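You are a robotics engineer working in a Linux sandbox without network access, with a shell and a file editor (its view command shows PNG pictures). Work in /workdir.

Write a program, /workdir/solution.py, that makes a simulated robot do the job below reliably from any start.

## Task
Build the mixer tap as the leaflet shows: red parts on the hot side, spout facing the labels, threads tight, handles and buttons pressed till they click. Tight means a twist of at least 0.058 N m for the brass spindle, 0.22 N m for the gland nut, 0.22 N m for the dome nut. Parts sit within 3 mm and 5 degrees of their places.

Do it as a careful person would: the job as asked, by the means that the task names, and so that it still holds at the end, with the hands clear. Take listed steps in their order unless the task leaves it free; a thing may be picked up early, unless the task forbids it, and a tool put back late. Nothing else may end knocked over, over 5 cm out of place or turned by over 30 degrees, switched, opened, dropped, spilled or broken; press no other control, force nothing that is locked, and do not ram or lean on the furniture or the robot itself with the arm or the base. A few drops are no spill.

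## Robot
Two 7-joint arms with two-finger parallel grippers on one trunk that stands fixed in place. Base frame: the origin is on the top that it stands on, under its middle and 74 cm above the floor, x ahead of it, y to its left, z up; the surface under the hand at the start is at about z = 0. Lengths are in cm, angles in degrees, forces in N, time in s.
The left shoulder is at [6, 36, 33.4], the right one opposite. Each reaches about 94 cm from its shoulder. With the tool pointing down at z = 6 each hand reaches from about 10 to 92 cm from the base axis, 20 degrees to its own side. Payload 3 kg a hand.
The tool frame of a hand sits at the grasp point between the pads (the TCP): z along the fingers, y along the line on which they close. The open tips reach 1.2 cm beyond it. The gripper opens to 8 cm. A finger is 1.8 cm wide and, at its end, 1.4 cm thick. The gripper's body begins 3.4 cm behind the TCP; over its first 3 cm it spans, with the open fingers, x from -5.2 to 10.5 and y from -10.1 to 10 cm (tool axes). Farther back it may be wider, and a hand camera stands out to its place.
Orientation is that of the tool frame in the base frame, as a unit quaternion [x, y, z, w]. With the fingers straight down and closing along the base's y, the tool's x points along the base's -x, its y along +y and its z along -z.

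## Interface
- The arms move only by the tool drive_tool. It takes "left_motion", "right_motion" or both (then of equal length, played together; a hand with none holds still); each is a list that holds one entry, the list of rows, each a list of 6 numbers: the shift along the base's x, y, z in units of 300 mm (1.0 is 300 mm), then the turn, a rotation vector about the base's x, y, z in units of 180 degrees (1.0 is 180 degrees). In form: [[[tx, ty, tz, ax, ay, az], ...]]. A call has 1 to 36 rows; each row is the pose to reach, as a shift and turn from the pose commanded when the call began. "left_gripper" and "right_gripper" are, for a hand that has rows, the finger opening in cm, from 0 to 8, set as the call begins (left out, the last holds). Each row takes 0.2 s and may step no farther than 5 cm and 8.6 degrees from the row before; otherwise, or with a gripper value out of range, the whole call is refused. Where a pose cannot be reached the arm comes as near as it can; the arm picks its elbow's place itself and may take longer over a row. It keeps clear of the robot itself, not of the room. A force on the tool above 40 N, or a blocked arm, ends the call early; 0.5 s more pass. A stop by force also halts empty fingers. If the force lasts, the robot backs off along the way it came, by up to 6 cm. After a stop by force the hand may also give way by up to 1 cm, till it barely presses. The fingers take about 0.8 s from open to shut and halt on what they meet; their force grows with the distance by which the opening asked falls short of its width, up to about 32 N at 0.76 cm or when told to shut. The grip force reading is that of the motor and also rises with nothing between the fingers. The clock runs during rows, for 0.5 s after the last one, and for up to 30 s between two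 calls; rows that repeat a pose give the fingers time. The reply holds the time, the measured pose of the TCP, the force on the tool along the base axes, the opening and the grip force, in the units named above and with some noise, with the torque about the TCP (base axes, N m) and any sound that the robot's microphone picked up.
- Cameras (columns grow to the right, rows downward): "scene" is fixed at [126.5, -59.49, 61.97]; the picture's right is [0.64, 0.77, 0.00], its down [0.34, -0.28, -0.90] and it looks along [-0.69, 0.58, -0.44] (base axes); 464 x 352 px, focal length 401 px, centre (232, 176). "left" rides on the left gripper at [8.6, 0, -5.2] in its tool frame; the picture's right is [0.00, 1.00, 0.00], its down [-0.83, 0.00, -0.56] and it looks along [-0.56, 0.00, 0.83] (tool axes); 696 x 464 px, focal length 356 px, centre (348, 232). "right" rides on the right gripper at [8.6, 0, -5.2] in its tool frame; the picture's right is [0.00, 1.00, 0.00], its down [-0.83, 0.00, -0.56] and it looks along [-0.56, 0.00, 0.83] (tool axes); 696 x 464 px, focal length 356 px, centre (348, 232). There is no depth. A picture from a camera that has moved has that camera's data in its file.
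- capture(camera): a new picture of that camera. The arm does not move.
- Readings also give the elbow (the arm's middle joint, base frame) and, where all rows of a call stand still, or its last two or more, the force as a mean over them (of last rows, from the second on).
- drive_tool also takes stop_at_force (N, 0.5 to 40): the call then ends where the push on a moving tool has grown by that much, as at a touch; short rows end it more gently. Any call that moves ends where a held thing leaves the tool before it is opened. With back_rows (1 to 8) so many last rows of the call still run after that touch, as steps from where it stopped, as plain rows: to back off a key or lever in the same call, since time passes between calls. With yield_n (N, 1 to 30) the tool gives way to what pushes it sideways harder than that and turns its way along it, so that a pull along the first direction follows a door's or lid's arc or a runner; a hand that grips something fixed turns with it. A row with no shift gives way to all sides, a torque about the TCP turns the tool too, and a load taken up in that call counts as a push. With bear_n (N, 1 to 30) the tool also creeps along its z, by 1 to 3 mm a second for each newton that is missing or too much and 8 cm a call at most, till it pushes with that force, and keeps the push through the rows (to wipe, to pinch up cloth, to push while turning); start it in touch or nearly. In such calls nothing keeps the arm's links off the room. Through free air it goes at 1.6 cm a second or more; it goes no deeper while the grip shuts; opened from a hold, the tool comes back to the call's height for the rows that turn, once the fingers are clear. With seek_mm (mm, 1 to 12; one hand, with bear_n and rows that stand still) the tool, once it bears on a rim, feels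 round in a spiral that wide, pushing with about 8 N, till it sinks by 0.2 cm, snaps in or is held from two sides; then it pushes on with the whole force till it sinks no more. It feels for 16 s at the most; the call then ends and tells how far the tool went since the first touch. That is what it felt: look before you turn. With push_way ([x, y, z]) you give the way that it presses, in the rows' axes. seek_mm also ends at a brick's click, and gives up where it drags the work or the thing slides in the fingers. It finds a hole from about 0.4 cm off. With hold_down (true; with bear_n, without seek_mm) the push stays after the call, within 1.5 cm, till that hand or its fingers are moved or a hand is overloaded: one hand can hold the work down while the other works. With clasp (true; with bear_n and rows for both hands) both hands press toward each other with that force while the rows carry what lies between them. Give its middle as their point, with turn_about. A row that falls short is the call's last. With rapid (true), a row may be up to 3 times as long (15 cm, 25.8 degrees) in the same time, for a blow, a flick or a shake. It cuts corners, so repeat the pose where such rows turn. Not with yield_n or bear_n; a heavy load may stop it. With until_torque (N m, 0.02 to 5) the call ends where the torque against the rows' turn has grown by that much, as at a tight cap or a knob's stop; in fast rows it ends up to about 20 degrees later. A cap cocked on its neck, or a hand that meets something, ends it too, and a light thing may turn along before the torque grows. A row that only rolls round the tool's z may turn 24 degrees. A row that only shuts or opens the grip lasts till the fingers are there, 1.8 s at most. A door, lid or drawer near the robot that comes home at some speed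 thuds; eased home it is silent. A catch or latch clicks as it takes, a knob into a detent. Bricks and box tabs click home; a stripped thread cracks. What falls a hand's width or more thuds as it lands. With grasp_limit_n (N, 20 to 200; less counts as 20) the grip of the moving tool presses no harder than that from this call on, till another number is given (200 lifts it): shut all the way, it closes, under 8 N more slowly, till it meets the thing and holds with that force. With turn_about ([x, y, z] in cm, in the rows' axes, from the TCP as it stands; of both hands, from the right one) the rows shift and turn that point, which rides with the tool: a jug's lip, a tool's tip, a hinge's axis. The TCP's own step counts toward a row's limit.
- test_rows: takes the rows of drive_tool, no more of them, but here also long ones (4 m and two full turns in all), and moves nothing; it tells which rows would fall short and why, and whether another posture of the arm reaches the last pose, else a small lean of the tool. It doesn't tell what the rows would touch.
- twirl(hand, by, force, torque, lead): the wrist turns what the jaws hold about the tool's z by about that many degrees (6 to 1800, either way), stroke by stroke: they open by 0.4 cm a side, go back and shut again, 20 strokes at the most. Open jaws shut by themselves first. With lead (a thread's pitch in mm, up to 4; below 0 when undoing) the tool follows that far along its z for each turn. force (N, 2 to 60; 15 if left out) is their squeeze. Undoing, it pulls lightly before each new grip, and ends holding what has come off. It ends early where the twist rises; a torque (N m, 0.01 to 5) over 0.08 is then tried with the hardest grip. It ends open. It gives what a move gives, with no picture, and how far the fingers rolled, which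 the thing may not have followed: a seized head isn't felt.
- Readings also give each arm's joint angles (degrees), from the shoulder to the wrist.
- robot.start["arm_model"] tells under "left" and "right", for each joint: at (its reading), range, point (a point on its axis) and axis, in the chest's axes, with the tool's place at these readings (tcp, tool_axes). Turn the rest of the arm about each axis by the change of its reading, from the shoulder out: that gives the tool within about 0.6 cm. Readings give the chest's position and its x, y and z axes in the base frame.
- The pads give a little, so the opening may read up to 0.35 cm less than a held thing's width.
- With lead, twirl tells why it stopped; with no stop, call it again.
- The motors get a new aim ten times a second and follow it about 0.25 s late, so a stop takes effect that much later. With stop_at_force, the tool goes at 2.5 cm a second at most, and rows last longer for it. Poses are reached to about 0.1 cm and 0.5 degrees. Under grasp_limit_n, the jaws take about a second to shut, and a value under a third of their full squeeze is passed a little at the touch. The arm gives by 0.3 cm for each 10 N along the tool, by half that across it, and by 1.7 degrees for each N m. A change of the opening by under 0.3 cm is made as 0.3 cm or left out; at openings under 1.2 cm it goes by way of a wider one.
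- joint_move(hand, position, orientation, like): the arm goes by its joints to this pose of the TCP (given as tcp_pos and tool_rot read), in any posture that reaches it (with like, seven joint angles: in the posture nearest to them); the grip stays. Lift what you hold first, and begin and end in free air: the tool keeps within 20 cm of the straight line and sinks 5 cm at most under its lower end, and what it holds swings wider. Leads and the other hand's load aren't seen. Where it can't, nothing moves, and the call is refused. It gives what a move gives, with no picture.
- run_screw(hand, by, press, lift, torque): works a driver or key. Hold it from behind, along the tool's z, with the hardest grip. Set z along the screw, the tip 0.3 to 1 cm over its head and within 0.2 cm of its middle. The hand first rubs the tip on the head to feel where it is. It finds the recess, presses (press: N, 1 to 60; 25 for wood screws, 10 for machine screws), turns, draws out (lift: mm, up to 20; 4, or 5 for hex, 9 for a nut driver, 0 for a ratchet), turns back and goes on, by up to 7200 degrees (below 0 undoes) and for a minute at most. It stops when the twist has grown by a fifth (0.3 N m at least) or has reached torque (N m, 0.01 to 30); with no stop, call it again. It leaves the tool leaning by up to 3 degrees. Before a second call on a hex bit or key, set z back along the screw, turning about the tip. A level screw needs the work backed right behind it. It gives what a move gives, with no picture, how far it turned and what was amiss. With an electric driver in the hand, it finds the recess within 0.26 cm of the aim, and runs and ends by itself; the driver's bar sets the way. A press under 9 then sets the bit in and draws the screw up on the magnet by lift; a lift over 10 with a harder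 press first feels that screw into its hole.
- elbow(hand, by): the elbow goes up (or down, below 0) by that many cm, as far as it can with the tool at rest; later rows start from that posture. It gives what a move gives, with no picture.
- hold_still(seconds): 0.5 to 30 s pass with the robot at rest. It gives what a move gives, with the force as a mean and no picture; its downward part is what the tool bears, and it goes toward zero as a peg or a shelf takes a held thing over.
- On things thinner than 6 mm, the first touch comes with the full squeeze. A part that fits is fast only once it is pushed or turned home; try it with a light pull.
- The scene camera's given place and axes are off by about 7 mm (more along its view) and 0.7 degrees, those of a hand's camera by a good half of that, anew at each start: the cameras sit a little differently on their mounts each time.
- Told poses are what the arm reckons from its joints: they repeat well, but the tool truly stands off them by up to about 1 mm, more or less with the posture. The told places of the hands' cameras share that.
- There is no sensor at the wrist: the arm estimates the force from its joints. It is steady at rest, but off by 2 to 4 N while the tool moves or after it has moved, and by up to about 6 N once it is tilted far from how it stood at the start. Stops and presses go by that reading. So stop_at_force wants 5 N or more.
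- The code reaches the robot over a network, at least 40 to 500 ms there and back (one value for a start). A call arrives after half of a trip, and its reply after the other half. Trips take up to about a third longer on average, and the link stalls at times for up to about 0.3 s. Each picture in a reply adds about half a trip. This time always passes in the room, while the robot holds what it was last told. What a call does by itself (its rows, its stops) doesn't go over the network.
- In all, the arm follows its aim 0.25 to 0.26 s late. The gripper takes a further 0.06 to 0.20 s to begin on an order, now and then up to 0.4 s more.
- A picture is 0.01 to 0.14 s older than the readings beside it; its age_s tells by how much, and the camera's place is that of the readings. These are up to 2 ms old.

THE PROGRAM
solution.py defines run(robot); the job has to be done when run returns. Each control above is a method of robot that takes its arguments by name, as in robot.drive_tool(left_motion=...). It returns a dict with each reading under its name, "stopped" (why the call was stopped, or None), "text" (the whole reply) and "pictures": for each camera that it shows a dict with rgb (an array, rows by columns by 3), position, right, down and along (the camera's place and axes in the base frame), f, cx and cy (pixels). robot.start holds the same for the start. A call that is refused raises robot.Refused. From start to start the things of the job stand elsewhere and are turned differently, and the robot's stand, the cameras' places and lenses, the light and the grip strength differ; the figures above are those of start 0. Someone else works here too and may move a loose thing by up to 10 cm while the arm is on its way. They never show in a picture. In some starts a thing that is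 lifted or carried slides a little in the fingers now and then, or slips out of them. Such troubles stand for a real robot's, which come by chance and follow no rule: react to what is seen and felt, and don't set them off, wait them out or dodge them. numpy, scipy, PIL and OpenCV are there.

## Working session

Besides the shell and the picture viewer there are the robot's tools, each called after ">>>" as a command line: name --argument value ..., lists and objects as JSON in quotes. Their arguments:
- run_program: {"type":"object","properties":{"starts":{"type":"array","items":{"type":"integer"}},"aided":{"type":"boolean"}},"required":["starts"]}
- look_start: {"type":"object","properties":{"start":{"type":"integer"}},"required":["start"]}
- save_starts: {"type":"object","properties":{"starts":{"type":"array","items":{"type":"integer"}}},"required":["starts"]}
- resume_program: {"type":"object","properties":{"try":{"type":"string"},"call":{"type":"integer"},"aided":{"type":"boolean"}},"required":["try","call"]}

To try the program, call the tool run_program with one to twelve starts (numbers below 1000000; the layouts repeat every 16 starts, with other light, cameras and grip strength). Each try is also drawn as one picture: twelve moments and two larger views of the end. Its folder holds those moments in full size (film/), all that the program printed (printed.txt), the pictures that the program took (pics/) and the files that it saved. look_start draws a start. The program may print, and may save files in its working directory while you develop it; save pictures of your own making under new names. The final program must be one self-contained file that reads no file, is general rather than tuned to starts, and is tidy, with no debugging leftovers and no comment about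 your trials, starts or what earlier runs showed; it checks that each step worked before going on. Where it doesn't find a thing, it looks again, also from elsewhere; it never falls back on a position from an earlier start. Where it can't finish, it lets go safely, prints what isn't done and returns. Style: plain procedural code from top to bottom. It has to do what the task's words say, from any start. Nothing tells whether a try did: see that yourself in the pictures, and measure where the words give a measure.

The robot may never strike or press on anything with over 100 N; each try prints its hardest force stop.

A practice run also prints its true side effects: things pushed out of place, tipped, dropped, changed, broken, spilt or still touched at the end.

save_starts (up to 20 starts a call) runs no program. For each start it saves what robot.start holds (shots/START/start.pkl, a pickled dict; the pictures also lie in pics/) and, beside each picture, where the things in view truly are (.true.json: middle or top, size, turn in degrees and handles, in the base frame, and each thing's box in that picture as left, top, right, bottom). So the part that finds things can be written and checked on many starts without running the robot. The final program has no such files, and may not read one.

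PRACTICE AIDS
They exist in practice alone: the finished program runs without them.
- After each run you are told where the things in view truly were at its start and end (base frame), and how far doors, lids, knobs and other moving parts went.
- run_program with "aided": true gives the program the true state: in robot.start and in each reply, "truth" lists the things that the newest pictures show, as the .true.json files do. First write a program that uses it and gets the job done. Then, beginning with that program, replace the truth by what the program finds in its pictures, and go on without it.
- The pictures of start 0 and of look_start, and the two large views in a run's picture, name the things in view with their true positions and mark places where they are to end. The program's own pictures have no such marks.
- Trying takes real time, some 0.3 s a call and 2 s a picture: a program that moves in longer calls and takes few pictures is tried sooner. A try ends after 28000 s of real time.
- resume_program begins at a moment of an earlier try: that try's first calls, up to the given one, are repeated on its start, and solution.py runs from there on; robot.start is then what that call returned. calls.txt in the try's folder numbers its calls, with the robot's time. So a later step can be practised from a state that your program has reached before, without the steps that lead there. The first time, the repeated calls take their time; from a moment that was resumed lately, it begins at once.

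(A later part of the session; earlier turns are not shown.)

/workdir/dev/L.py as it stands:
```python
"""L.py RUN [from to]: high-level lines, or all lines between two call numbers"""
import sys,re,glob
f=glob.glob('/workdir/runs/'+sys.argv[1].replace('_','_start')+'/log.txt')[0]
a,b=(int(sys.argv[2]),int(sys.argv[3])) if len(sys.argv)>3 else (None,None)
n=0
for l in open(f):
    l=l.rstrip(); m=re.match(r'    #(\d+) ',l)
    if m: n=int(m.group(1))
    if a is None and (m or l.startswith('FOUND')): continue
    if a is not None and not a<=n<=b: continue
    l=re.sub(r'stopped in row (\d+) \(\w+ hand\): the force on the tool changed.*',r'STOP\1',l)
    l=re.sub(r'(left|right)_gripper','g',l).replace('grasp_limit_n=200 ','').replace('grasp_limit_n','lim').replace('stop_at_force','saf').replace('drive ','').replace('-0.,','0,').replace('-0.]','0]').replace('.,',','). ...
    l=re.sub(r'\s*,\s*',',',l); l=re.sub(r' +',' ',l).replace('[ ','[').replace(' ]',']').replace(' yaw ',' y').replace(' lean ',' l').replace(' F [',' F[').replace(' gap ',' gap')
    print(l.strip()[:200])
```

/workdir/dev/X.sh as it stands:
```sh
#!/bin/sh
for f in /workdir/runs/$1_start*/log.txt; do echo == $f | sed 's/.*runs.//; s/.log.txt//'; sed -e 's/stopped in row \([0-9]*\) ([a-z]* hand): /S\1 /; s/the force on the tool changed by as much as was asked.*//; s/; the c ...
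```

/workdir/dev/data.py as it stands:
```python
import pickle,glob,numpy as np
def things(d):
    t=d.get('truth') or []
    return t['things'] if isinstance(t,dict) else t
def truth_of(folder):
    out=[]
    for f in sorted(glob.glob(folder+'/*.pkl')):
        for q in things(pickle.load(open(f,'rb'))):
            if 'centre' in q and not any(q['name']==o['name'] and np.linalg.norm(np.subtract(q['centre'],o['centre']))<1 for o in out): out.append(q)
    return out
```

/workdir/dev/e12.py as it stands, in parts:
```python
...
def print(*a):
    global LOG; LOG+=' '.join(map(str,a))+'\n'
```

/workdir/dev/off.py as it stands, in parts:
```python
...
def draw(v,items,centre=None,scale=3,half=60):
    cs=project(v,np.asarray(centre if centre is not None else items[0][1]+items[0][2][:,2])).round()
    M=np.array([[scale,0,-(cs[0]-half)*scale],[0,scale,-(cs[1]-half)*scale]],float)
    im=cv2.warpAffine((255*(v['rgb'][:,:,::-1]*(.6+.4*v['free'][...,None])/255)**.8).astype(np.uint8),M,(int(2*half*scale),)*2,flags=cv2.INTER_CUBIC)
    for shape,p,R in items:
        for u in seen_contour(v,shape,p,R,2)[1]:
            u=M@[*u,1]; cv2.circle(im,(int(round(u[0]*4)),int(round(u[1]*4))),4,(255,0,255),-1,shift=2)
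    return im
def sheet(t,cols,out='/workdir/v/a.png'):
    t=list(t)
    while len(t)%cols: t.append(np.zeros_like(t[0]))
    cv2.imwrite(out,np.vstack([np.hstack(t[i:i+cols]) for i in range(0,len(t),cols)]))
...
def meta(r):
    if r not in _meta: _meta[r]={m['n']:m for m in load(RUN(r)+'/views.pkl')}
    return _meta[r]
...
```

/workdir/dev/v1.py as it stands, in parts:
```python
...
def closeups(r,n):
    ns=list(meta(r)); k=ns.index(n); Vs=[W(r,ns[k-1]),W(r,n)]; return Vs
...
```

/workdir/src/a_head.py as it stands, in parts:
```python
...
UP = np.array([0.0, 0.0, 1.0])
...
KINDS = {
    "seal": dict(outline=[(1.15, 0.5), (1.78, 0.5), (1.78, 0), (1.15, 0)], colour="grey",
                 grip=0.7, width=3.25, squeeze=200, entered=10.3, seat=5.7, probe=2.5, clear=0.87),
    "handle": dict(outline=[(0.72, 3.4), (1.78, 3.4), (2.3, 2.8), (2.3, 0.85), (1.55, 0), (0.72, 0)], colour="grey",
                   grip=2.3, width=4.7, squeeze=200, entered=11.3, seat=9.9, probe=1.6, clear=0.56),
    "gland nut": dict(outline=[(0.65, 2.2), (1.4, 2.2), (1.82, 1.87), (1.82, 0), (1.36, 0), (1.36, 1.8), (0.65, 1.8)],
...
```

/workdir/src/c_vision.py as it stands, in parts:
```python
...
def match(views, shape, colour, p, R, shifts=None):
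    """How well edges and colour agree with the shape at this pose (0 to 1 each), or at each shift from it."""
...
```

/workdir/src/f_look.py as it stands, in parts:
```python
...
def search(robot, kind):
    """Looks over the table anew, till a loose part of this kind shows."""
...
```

```bash
cd /workdir; dev/X.sh 022
```

```text
022_start0
w 3.35 step 1.0 g0 9 gap 3.28 slide 0.81 tilt 0 stops 1
w 3.17 step 1.0 g0 13 gap 3.17 slide 0.36 tilt 4 stops 1
w 3.25 step 1.0 g0 12 gap 3.17 slide 0.26 tilt 1 stops 1
w 3.35 step 0.4 g0 7 gap 3.34 slide 3.06 tilt 0 stops 1
022_start3
w 3.25 step 3.0 g0 11 gap 3.17 slide 0.75 tilt 0 stops 1
w 3.17 step 0.4 g0 16 gap 3.02 slide 0.62 tilt 0 stops 1
w 3.35 step 1.0 g0 8 gap 3.28 slide 0.41 tilt 2 stops 1
w 3.17 step 3.0 g0 14 gap 3.10 slide 0.57 tilt 0 stops 1
w 3.35 step 0.4 g0 8 gap 3.28 slide 0.87 tilt 0 stops 1
w 3.25 step 0.4 g0 10 gap 3.20 slide 0.33 tilt 2 stops 1
w 3.25 step 1.0 g0 11 gap 3.17 slide 0.38 tilt 3 stops 1
w 3.17 step 1.0 g0 13 gap 3.10 slide 0.37 tilt 2 stops 1
w 3.35 step 3.0 g0 8 gap 3.28 slide 0.86 tilt 0 stops 1
w 3.25 step 1.0 g0 11 gap 3.17 slide 0.71 tilt 0 stops 1
--- S 1. off [-0.06, 0.13, 0. ]
free [50.46,-6.02,12.03] F [-1.,-1.,-2.] gap 2.52 g0 seal-tcp [ 0.04, 0.22,-2.33] z 9.7 tilt 4 
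seek [50.58,-6.01,11.24] F [-2.,-0.,-1.] gap 2.52 g0 seal-tcp [-0.08, 0.11,-1.54] z 9.7 tilt 3 : [-0.02, 0.02, 0.01] | S3 the force on the tool passed
push [50.62,-5.99,11.19] F [-0.,-3., 2.] gap 2.52 g0 seal-tcp [-0.12, 0.09,-1.59] z 9.6 tilt 4 S7 
seek [50.53,-6.08,10.71] F [ 1.,-2., 8.] gap 2.52 g0 seal-tcp [ 0.07, 0.08,-1.51] z 9.2 tilt 0 : [-0.09, -0.08, -0.52]
push [50.51,-6.04, 9.44] F [-4.,-6.,21.] gap 2.52 g0 seal-tcp [-0.01, 0.14,-1.54] z 7.9 tilt 0 
pulled [50.56,-6. , 9.99] F [-2.,-1.,-1.] gap 4.64 g0 seal-tcp [-0.16, 0. ,-0.39] z 9.6 tilt 0 
--- S 1. off [-0.14, 0.01, 0. ]
free [50.52,-6.04,12.03] F [-1.,-1., 0.] gap 2.48 g0 seal-tcp [-0.12,-0.06,-2.33] z 9.7 tilt 1 
seek [50.4 ,-5.85,10.18] F [-3.,-7., 8.] gap 2.56 g2 seal-tcp [ 0. ,-0.15,-1.48] z 8.7 tilt 0 : [-0.17, 0.15, -0.92]
push [50.48,-5.85, 9.46] F [-7.,-6.,17.] gap 2.56 g2 seal-tcp [ 0.02,-0.05,-1.46] z 8.0 tilt 0 
pulled [50.54,-6.03, 9.5 ] F [-1., 0., 1.] gap 4.64 g0 seal-tcp [-0.04, 0.03,-0.5 ] z 9.0 tilt 0 
--- S 2. off [-0.07, 0.12, 0. ]
free [50.52,-6. ,12.01] F [-2.,-2.,-1.] gap 2.48 g0 seal-tcp [-0.12, 0. ,-2.31] z 9.7 tilt 0 
twist [50.6 ,-6.03,10.69] F [-3.,-4.,10.] gap 2.52 g1 seal-tcp [-0.2 , 0.03,-1.49] z 9.2 tilt 0 
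push [50.6 ,-6. , 9.46] F [-3.,-8.,20.] gap 2.52 g2 seal-tcp [-0.2 , 0. ,-1.46] z 8.0 tilt 0 
pulled [50.58,-5.91, 9.55] F [-1., 0.,-1.] gap 4.72 g0 seal-tcp [-0.08, 0.01,-0.55] z 9.0 tilt 0 
--- S 2. off [-0.14,-0.02, 0. ]
free [50.47,-5.95,12.03] F [-1., 1.,-1.] gap 2.52 g0 seal-tcp [-0.07,-0.05,-2.43] z 9.6 tilt 4 
twist [50.66,-6.03,10.58] F [-3.,-4.,10.] gap 2.56 g1 seal-tcp [-0.26, 0.13,-1.48] z 9.1 tilt 0 
push [50.64,-5.98, 9.47] F [-1.,-6.,20.] gap 2.56 g1 seal-tcp [-0.24, 0.08,-1.47] z 8.0 tilt 1 
pulled [50.53,-6.02, 9.98] F [-1.,-1., 0.] gap 4.68 g0 seal-tcp [-0.13, 0.12,-0.48] z 9.5 tilt 0 
022_start4
w 3.17 step 3.0 g0 13 gap 3.16 slide 0.49 tilt 1 stops 1
w 3.25 step 3.0 g0 10 gap 3.24 slide 0.91 tilt 0 stops 2
w 3.25 step 0.4 g0 10 gap 3.24 slide 0.83 tilt 0 stops 1
w 3.25 step 1.0 g0 10 gap 3.24 slide 0.67 tilt 0 stops 1
w 3.17 step 1.0 g0 12 gap 3.16 slide 0.49 tilt 2 stops 1
w 3.17 step 0.4 g0 12 gap 3.16 slide 0.62 tilt 1 stops 1
w 3.35 step 3.0 g0 8 gap 3.31 slide 0.92 tilt 0 stops 1
w 3.35 step 0.4 g0 7 gap 3.31 slide 0.35 tilt 2 stops 1
w 3.35 step 1.0 g0 5 gap 3.39 slide 0.43 tilt 0 stops 0
w 3.25 step 1.0 g0 9 gap 3.20 slide 0.95 tilt 1 stops 1
--- S 1. off [ 0.12,-0.07, 0. ]
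free [ 50.49,-11. , 12. ] F [1.,1.,0.] gap 2.50 g0 seal-tcp [ 16.51,-34. , -9.8 ] z 2.2 tilt 0 
seek [ 50.72,-10.95, 7.36] F [-6.,-1.,10.] gap 2.50 g0 seal-tcp [ 16.28,-34.05, -5.16] z 2.2 tilt 0 : [0.15, 0.03, 0.0]
push [ 50.55,-11.13, 8.76] F [-0., 0.,-3.] gap 2.50 g0 seal-tcp [ 16.45,-33.87, -6.56] z 2.2 tilt 0 
pulled [ 50.55,-11.06, 9.86] F [-0., 1., 0.] gap 4.76 g0 seal-tcp [ 16.45,-33.94, -7.66] z 2.2 tilt 0 
lost [ 50.53,-11.03, 12.44] F [-2., 1.,-1.] gap 3.24 g0 seal-tcp [ 16.47,-33.97,-10.24] z 2.2 tilt 0 
022_start7
w 3.35 step 0.4 g0 12 gap 3.27 slide 3.08 tilt 0 stops 1
```

```bash
cd /workdir; tail -28 runs/022_start4/calls.txt; cat runs/022_start4/printed.txt | head; cat runs/022_start4/log.txt | tail -6 | cut -c1-400; grep -i "passed" runs/022_start3/log.txt | cut -c1-400
```

```text
69 77.1 s drive_tool
70 77.3 s capture
71 78.8 s drive_tool
72 81.7 s drive_tool
73 85.8 s drive_tool
74 86.9 s drive_tool
75 87.8 s drive_tool
76 89.0 s drive_tool
77 89.2 s capture
78 90.2 s drive_tool
79 92.8 s drive_tool
80 111.7 s drive_tool
81 111.9 s capture
82 114.4 s drive_tool
83 114.6 s capture
84 115.6 s drive_tool
85 116.7 s drive_tool
86 117.5 s drive_tool
87 118.8 s drive_tool
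88 121.1 s drive_tool
89 122.4 s drive_tool
90 122.5 s capture
91 122.8 s capture
92 123.9 s drive_tool
93 125.1 s drive_tool
94 127.5 s drive_tool
95 127.7 s capture
96 127.9 s capture
--- S 1. off [ 0.12,-0.07, 0.  ]
free t89 [ 50.49,-11.  , 12.  ] F [1.,1.,0.] gap 2.50 g0 seal-tcp [ 16.51,-34.  , -9.8 ] z 2.2 tilt 0 
seek t112 [ 50.72,-10.95,  7.36] F [-6.,-1.,10.] gap 2.50 g0 seal-tcp [ 16.28,-34.05, -5.16] z 2.2 tilt 0 the right tool went since the first touch: [0.15, 0.03, 0.0]
push t114 [ 50.55,-11.13,  8.76] F [-0., 0.,-3.] gap 2.50 g0 seal-tcp [ 16.45,-33.87, -6.56] z 2.2 tilt 0 
pulled t122 [ 50.55,-11.06,  9.86] F [-0., 1., 0.] gap 4.76 g0 seal-tcp [ 16.45,-33.94, -7.66] z 2.2 tilt 0 
lost t128 [ 50.53,-11.03, 12.44] F [-2., 1.,-1.] gap 3.24 g0 seal-tcp [ 16.47,-33.97,-10.24] z 2.2 tilt 0 
seek t94 [50.58,-6.01,11.24] F [-2.,-0.,-1.] gap 2.52 g0 seal-tcp [-0.08, 0.11,-1.54] z 9.7 tilt 3 the right tool went since the first touch: [-0.02, 0.02, 0.01] | stopped in row 3 (right hand): the force on the tool passed its limit at 40 N (the readings are from after the
```

```bash
cd /workdir; cat dev/v1.py; for r in 019_0 019_5 020_0 020_1 020_2 020_3 020_4 020_13; do python dev/L.py $r | grep -E "LOCATE.*dome" | sed "s/^/$r /" | cut -c1-140; done
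```

```text
"""v1.py run:n:kind ... : the two close views ending at call n, with the part as the program had it and the colour map"""
exec(open('dev/off.py').read())
def closeups(r,n):
    ns=list(meta(r)); k=ns.index(n); Vs=[W(r,ns[k-1]),W(r,n)]; return Vs
def target(r,n,kind):
    v=W(r,n); c=eye_of(v)+v['R']@MOUNT_AXES[:,2]*meta(r)[n]['d']
    return min((p for p in parts if p['kind'].startswith(kind) and p['state']=='loose'),key=lambda p:np.linalg.norm(middle(p)-c))
if __name__=='__main__' and sys.argv[0].endswith('v1.py'):
    t=[]
    for a in sys.argv[1:]:
        r,n,kind=a.split(':'); n=int(n); Vs=closeups(r,n); part=target(r,n,kind); c=middle(part); S=KINDS[part['kind']]['shape']
        print(a,[np.round(match([v],S,KINDS[part['kind']]['colour'],part['p'],part['R']),2).ravel().tolist() for v in Vs])
        half=int(KINDS[part['kind']]['radius']*22+22)
        for v in Vs:
            t.append(cv2.resize(draw(v,[(S,part['p'],part['R'])] if v is Vs[1] else [],c,300/2/half,half),(300,300)))
        u=project(v,c).astype(int); t.append(cv2.resize(PAL[cv2.getRectSubPix(v['colours'],(2*half+1,2*half+1),(float(u[0]),float(u[1])))],(300,300),interpolation=0))
    sheet(t,6)
020_0 LOCATE #360 True dome nut [61.18,27.83,0.44] tilt 0 hd -71 sc 0.94 T-m [-0.18,-0.03,0.46] tilt 0
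020_1 LOCATE #547 True dome nut [69.9,36.11,0.63] tilt 0 hd 168 sc 0.87 T-m [-0.1,-0.01,0.27] tilt 0
020_1 LOCATE #560 True dome nut [48.14,28.29,1.17] tilt 19 hd -100 sc 0.98 T-m [0.32,0.03,-0.22] tilt 0
020_4 LOCATE #474 True dome nut [67.6,28.01,0.19] tilt 0 hd 159 sc 0.88
020_4 LOCATE #487 True dome nut [54.31,15.84,0.73] tilt 0 hd -144 sc 0.89
020_4 LOCATE #518 True dome nut [53.55,16.14,1.05] tilt 16 hd -129 sc 0.96
020_13 LOCATE #446 True dome nut [54.97,24.54,0.77] tilt 0 hd 17 sc 0.78 T-m [-0.27,-0.04,0.13] tilt 0
```

```bash
cd /workdir; cat > dev/t10.py <<'E'
exec(open('dev/v1.py').read().split("if __name__")[0])
t=[]
for r,n in (('020_0',360),('020_1',547),('020_1',560),('020_13',446)):
    Vs=closeups(r,n); q=next(q for q in meta(r)[n]['truth'] if 'dome' in q['name']); c=np.array(q['centre']); print(q)
    for v in Vs: t.append(draw(v,[],c,3.4,55))
    t.append(draw(Vs[1],[(KINDS['dome nut']['shape'],c-UP*1.0,np.eye(3))],c,3.4,55))
sheet(t,3)
E
python dev/t10.py
```

```text
{'name': 'dome nut', 'centre': [61.0, 27.8, 1.9], 'size': [3.6, 3.5, 2.0], 'yaw': -60.0, 'tilt': 0, 'foot_top_z': [0.9, 2.9]}
{'name': 'dome nut', 'centre': [69.8, 36.1, 1.9], 'size': [3.6, 3.5, 2.0], 'yaw': -57.0, 'tilt': 0, 'foot_top_z': [0.9, 2.9]}
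{'name': 'dome nut', 'centre': [48.4, 28.0, 1.9], 'size': [3.6, 3.5, 2.0], 'yaw': -118.0, 'tilt': 0, 'foot_top_z': [0.9, 2.9]}
{'name': 'dome nut', 'centre': [54.7, 24.5, 1.9], 'size': [3.6, 3.5, 2.0], 'yaw': 59.0, 'tilt': 0, 'foot_top_z': [0.9, 2.9]}
```

View /workdir/v/a.png

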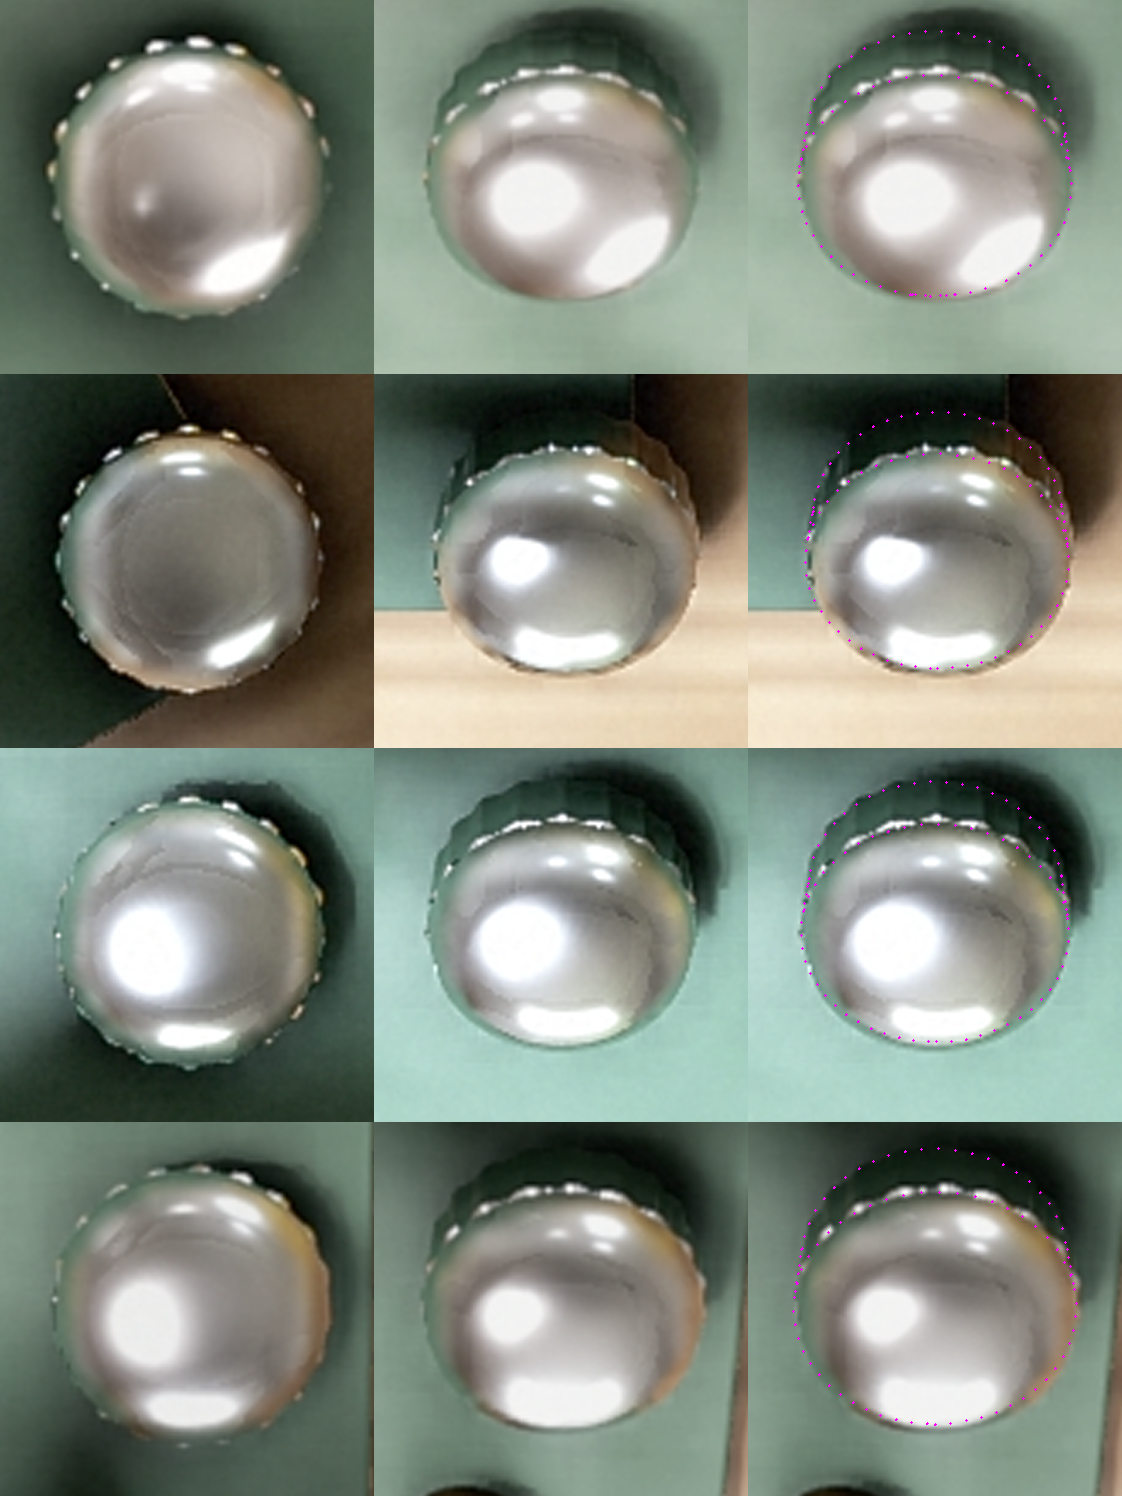

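```bash
cd /workdir; cat > dev/S.py <<'E'
"""S.py TAG runs...: lines with a large error against the truth"""
import sys,re,glob,numpy as np
tag=sys.argv[1]; lim=float(sys.argv[2]); n=0; E={}
for f in sorted(sum((glob.glob('/workdir/runs/%s*/log.txt'%r) for r in sys.argv[3:]),[])):
    for l in open(f):
        m=re.search(tag+r' #(\d+) (.*?)([a-z][a-z ]+) \[[^\]]*\] tilt (\d+) hd (\S+) sc (\S+) TRUE-mine \[([^\]]*)\] tilt (\S+)',l)
        if not m: continue
        k=m.group(3).replace('rue ','').replace('alse ','!').strip(); d=np.array(eval(m.group(7))); t,tt=int(m.group(4)),float(m.group(8)); n+=1
        if k=='spout': d[2]-=0.8
        dt=min(abs(t-tt),abs(180-t-tt)) if 'spindle' in k else abs(t-tt)
        if np.abs(d).max()>lim or dt>6: print(f.split('/')[3].replace('_start','_'),'#'+m.group(1),k,'d',d,'tilt',t,int(tt),'sc',m.group(6),re.sub(r' +','',m.group(2))[:18] if tag=='INHAND' else '')
        else: E.setdefault(k.split()[-1] if 'nut' not in k else k,[]).append([*d,float(m.group(6))])
print(n,'samples')
for k,v in E.items(): v=np.array(v); print('%-10s n%d'%(k,len(v)),'mean',v.mean(0).round(2),'sd',v.std(0).round(2),'min sc',v[:,3].min())
E
python dev/S.py INHAND 0.28 020
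```

```text
020_0 #368 dome nut d [-0.16  0.02  0.44] tilt 0 0 sc 0.94 [0.07,0.27,-0.35][
020_1 #321 packing d [ 0.04 -0.54  0.07] tilt 90 90 sc 0.62 [0.4,0.51,-0.3][-0
020_1 #332 packing d [-0.09  0.   -0.62] tilt 0 180 sc 0.62 [0.16,0.36,0.35][0
020_1 #450 seal d [ 0.13  0.08 -0.48] tilt 0 6 sc 0.71 [0.23,0.55,0.7][-0
020_1 #475 seal d [ 0.09  0.13 -0.34] tilt 0 7 sc 0.76 [0.25,0.59,0.35][0
020_1 #500 seal d [-0.06 -0.02 -0.38] tilt 0 7 sc 0.78 [0.29,0.65,0.45][-
020_1 #566 dome nut d [ 0.05  0.03 -0.24] tilt 0 19 sc 0.98 [0.07,0.31,1.][-0.
020_13 #347 seal d [ 0.06  0.08 -0.65] tilt 0 1 sc 1.05 [0.1,0.51,0.7][0.0
020_13 #372 seal d [ 0.05  0.1  -0.46] tilt 0 7 sc 0.86 [0.13,0.4,0.45][-0
020_13 #397 seal d [ 0.05  0.22 -2.71] tilt 0 16 sc 0.86 [0.01,0.06,0.2][0.
020_13 #452 dome nut d [-0.31 -0.03  0.11] tilt 0 0 sc 0.78 [0.3,0.39,0.1][0.0
020_13 #777 blue button d [-0.02 -0.02  0.35] tilt 0 180 sc 1.17 [0.51,0.53,0.15][-
020_13 #811 blue button d [ 0.09 -0.02  0.32] tilt 0 177 sc 1.16 [0.48,0.54,0.1][0.
020_13 #845 blue button d [-0.02  0.03  0.34] tilt 0 177 sc 1.17 [0.58,0.61,0.05][0
020_13 #879 blue button d [0.11 0.04 0.32] tilt 0 178 sc 1.16 [0.48,0.51,0.05][0
020_13 #913 blue button d [ 0.04 -0.01  0.32] tilt 0 174 sc 1.14 [0.51,0.56,-0.05][
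020_13 #947 blue button d [0.08 0.01 0.34] tilt 0 175 sc 1.13 [0.47,0.59,-0.15][
020_13 #981 blue button d [ 0.01 -0.06  0.38] tilt 0 176 sc 1.15 [0.39,0.54,-0.2][-
020_13 #1015 blue button d [-0.01 -0.03  0.35] tilt 0 176 sc 1.14 [0.39,0.58,-0.2][0
020_2 #234 packing d [ 0.07 -0.76  0.05] tilt 90 90 sc 0.75 [0.22,0.5,-0.4][-0
020_3 #135 spindle d [-0.06  0.08  0.06] tilt 45 34 sc 0.90 [0.1,0.32,0.45][2.
020_3 #144 spindle d [-0.08  0.06 -0.07] tilt 0 11 sc 0.90 [0.22,0.37,0.5][-0
020_3 #150 spindle d [0.   0.06 0.04] tilt 0 10 sc 0.90 [0.23,0.36,0.5][-0
020_3 #311 seal d [ 0.02  0.05 -0.7 ] tilt 0 0 sc 0.99 [0.16,0.67,0.85][0
020_3 #361 seal d [-0.02  0.05 -0.7 ] tilt 0 2 sc 0.82 [0.18,0.71,0.8][-0
020_4 #391 seal d [ 0.01  0.02 -0.34] tilt 0 1 sc 1.06 [0.24,0.58,0.45][0
020_4 #416 seal d [ 0.04  0.01 -0.33] tilt 0 4 sc 0.89 [0.19,0.53,0.45][0
020_4 #442 spout d [-0.03  0.02 -0.32] tilt 0 1 sc 1.01 [0.39,0.58,0.25][0
115 samples
valve      n12 mean [ 0.03 -0.01 -0.07  1.07] sd [0.06 0.05 0.1  0.1 ] min sc 0.89
spindle    n22 mean [ 0.02 -0.05  0.03  1.03] sd [0.08 0.07 0.09 0.09] min sc 0.85
washer     n12 mean [ 0.03  0.01 -0.02  1.06] sd [0.05 0.04 0.09 0.14] min sc 0.71
packing    n10 mean [0.01 0.02 0.02 0.95] sd [0.04 0.03 0.05 0.11] min sc 0.73
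gland nut  n10 mean [0.02 0.01 0.01 1.09] sd [0.04 0.03 0.04 0.07] min sc 1.0
seal       n3 mean [ 0.06  0.05 -0.16  0.95] sd [0.03 0.03 0.09 0.09] min sc 0.82
spout      n3 mean [ 0.09 -0.01  0.03  1.03] sd [0.02 0.04 0.09 0.08] min sc 0.98
handle     n8 mean [0.04 0.02 0.05 0.78] sd [0.04 0.04 0.11 0.11] min sc 0.62
button     n7 mean [ 0.05 -0.   -0.07  1.16] sd [0.04 0.04 0.1  0.05] min sc 1.11
```

```bash
cd /workdir; for r in 020_0 020_1 020_4 020_13; do echo $r; python dev/L.py $r | grep -E "SPOUT|aim_spout|DONE (spout|dome)" | cut -c1-80; done; python - <<'E'
import re,glob,numpy as np
D={}
for f in glob.glob('/workdir/runs/020*/log.txt'):
    for l in open(f):
        m=re.match(r'  FEEL (.*) (left|right) (\S+)',l)
        if m: D.setdefault(m.group(1).replace('red ','').replace('black ','').replace('blue ',''),[]).append(float(m.group(3)))
for k,v in D.items(): print(k,sorted(v))
E
grep -h -B3 "left the tool" runs/020_start4/log.txt runs/020_start2/log.txt | grep -v "saf\|stop_at" | cut -c1-170 | head -20
```

```text
020_0
DONE spout post t1001 #340 cpu 74
SPOUT [-0.63]
DONE dome nut post t1243 #384 cpu 77
!! TROUBLE aim_spout the spout does not face the labels
!! TROUBLE aim_spout the spout does not face the labels
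SPOUT [-1.99]
020_1
DONE spout post t1290 #539 cpu 210
SPOUT [0.08]
DONE dome nut post t1520 #582 cpu 213
SPOUT [-0.71]
020_4
DONE spout post t1178 #455 cpu 173
SPOUT [-0.66]
DONE dome nut post t1493 #542 cpu 179
SPOUT [1.72]
020_13
DONE spout post t1182 #437 cpu 111
SPOUT [-0.35]
DONE dome nut post t1407 #472 cpu 113
!! TROUBLE aim_spout the spout does not face the labels
!! TROUBLE aim_spout the spout does not face the labels
!! TROUBLE aim_spout the spout does not face the labels
!! TROUBLE aim_spout the spout does not face the labels
!! TROUBLE aim_spout the spout does not face the labels
SPOUT [-1.9]
valve [-0.06, -0.05, 0.0, 0.03, 0.03, 0.03, 0.05, 0.05, 0.06, 0.07, 0.1, 0.14]
spindle [-0.05, -0.05, -0.05, -0.0, 0.01, 0.02, 0.03, 0.04, 0.04, 0.07, 0.07, 0.11]
washer [-0.03, 0.03, 0.03, 0.03, 0.03, 0.04, 0.04, 0.06, 0.07, 0.07, 0.09, 0.15]
packing [-0.06, -0.05, 0.0, 0.0, 0.01, 0.01, 0.01, 0.03, 0.05, 0.05, 0.15]
gland nut [-0.05, 0.01, 0.01, 0.02, 0.02, 0.03, 0.03, 0.05, 0.05, 0.15]
seal [3.55, 3.71, 3.76, 3.77, 3.79, 3.79, 3.83, 3.85, 3.86, 3.87, 3.92, 3.94, 4.03]
spout [0.05, 0.05, 0.09, 0.13]
dome nut [-0.04, 0.04, 0.05, 0.08]
handle [-0.06, -0.06, -0.01, 0.0, 0.0, -0.0, 0.03, 0.05]
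button [-0.14, -0.04, -0.03, -0.03, -0.0, 0.07, 0.08, 0.1, 0.5, 0.51, 0.51, 0.51, 0.52, 0.52, 0.52, 0.52, 0.52, 0.53, 0.53, 0.53, 0.53, 0.53, 0.53, 0.53, 0.54, 0.54, 0.54, 0.54, 0.55, 0.56, 0.56, 0.57]
    #96 t173 drive r grasp_limit_n=200 right_gripper=0.0 [ 70.28,-34.75,  2.21] yaw -44 lean 0 F [-0., 0., 1.] gap 1.87 
  PICK right pass cost 8 gap 1.87 [ 0.29, 0.  ,-0.09] [-0.93,-0.  , 0.36]
    #98 t179 drive r  [59.69,-9.45,22.64] yaw 63 lean 54 F [1.,2.,1.] gap 0.00 stopped in row 18 (right hand): the held thing left the tool; the commanded pose is now the
--
    #308 t750 drive r grasp_limit_n=200 right_gripper=0.0 [ 63.78,-32.  ,  2.78] yaw -0 lean 0 F [1.,2.,0.] gap 3.67 
  PICK right fit cost 6 gap 3.67 [-0.02,-0.  , 1.9 ] [ 0., 0.,-1.]
    #310 t753 drive r  [ 63.76,-32.06, 14.81] yaw -0 lean 0 F [-1.,-1.,-2.] gap 0.00 stopped in row 3 (right hand): the held thing left the tool; the commanded pose is no
--
    #385 t1064 drive r right_gripper=4.35 [ 67.02,-45.03,  5.59] yaw -0 lean 0 F [-1.,-1., 1.] gap 4.41 
    #387 t1067 drive r grasp_limit_n=200 right_gripper=3.25 [ 67.  ,-44.98,  2.59] yaw -0 lean 0 F [2.,0.,0.] gap 3.55 
--
    #410 t1101 drive r right_gripper=4.35 [ 50.55,-10.98, 13.13] yaw 0 lean 0 F [ 1.,-0., 2.] gap 4.41 
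    #412 t1104 drive r grasp_limit_n=200 right_gripper=3.25 [ 50.58,-10.96, 10.18] yaw 0 lean 0 F [-1., 1., 1.] gap 3.55 
--
    #240 t672 drive r grasp_limit_n=200 right_gripper=3.86 [56.99,-2.92,32.99] yaw 90 lean 90 F [2.,0.,1.] gap 3.89 
    #241 t674 drive r  [ 56.96,-13.01, 32.98] yaw 90 lean 90 F [1.,1.,2.] gap 3.89 
    #242 t679 drive r  [ 46.03,-46.99, 30.04] yaw -0 lean 0 F [0.,0.,1.] gap 3.89 
    #243 t684 drive l  [ 52.16,-12.68, 19.15] yaw -42 lean 17 F [-0., 0.,-2.] gap 0.00 stopped in row 20 (left hand): the held thing left the tool; the commanded pose is 
```

```bash
cd /workdir; python dev/L.py 020_13 472 500 | cut -c1-110; python - <<'E'
exec(open('/workdir/dev/off.py').read())
for r,a,b in (('020_13',472,760),('020_0',384,520)):
    print(r,[(n,q['yaw'],q['centre'][1]) for n,m in meta(r).items() if a<n<b for q in m['truth'] if 'spout' in q['name'] and 'seal' not in q['name']][::2])
E
```

```text
#472 t1407 l [50.5,-10.94,15.12] y140 l0 F[0,0,0] gap0.00
DONE dome nut post t1407 #472 cpu 113
#473 t1410 l g=8.0 [54.05,-13.51,20.29] y-120 l28 F[-1,0,-1] gap7.96
#475 t1413 l g=8.0 [55.55,-7.87,20.28] y-90 l0 F[0,-1,1] gap7.96
#477 t1417 l g=3.0 [58.5,-11.42,12.23] y-3 l0 F[0,0,1] gap3.00
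#478 t1419 l saf=6 [58.47,-11.41,9.11] y-3 l0 F[0,-1,1] gap3.00
#479 t1421 l lim=20 g=0.0 [58.56,-11.22,9.15] y-3 l0 F[2,1,1] gap1.64
#480 t1423 l saf=20 [58.54,-11.22,9.15] y-1 l0 F[5,-8,1] gap1.68
#481 t1424 l g=2.88 [58.52,-11.22,9.14] y-1 l0 F[0,0,1] gap2.85
#482 t1426 l [58.52,-10.96,12.19] y-0 l0 F[0,0,0] gap2.85
#483 t1430 l g=8.0 [54.11,-13.75,20.3] y-120 l28 F[-1,-1,0] gap8.00
#485 t1432 l g=8.0 [55.52,-8.09,20.29] y-90 l0 F[-1,-1,1] gap8.00
#487 t1436 l g=3.0 [58.49,-11.37,12.17] y-3 l0 F[0,1,1] gap2.96
#488 t1438 l saf=6 [58.5,-11.33,9.2] y-3 l0 F[0,-1,1] gap2.96
#489 t1440 l lim=20 g=0.0 [58.51,-11.21,9.18] y-3 l0 F[2,2,1] gap1.64
#490 t1442 l saf=20 [58.49,-11.19,9.18] y-1 l0 F[4,-7,1] gap1.68
#491 t1443 l g=2.88 [58.49,-11.2,9.18] y-0 l0 F[0,0,1] gap2.85
#492 t1444 l [58.5,-10.94,12.17] y-0 l0 F[0,0,-1] gap2.85
#493 t1449 l g=8.0 [54.07,-13.66,20.37] y-120 l28 F[1,-1,-1] gap8.00
#495 t1451 l g=8.0 [55.52,-8.07,20.32] y-90 l0 F[0,-1,1] gap8.00
#497 t1455 l g=3.0 [58.56,-11.21,12.17] y-2 l0 F[-1,0,0] gap3.00
#498 t1457 l saf=6 [58.53,-11.23,9.17] y-2 l0 F[0,0,2] gap3.00
#499 t1459 l lim=20 g=0.0 [58.5,-11.21,9.18] y-2 l0 F[-1,4,2] gap1.64
#500 t1461 l saf=20 [58.49,-11.2,9.18] y-1 l0 F[1,-3,1] gap1.68
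020_13 [(474, 88.0, -11.2), (484, 88.0, -11.2), (494, 88.0, -11.1), (504, 88.0, -11.1), (516, 88.0, -11.1), (526, 88.0, -11.1), (536, 88.0, -11.1), (546, 88.0, -11.1), (558, 88.0, -11.1), (568, 88.0, -11.1), (578, 88.0, -11.1), (588, 88.0, -11.1), (600, 88.0, -11.1), (610, 88.0, -11.1), (620, 88.0, -11.1), (630, 88.0, -11.1), (642, 88.0, -11.1), (652, 88.0, -11.1), (662, 88.0, -11.1), (672, 88.0, -11.1), (684, 88.0, -11.1), (694, 88.0, -11.1), (699, 88.0, -11.1), (707, 88.0, -11.1), (725, 88.0, -11.1), (745, 88.0, -11.1), (753, 88.0, -11.1)]
020_0 [(386, 88.0, -1.2), (396, 88.0, -1.1), (406, 88.0, -1.1), (416, 88.0, -1.1), (428, 88.0, -1.1), (438, 88.0, -1.1), (448, 88.0, -1.1), (458, 88.0, -1.1), (470, 88.0, -1.1), (480, 88.0, -1.1), (485, 88.0, -1.1), (490, 88.0, -1.1), (493, 88.0, -1.1), (496, 88.0, -1.1), (499, 88.0, -1.1), (502, 88.0, -1.1), (505, 88.0, -1.1), (509, 88.0, -1.1), (514, 88.0, -1.1), (517, 88.0, -1.1)]
```

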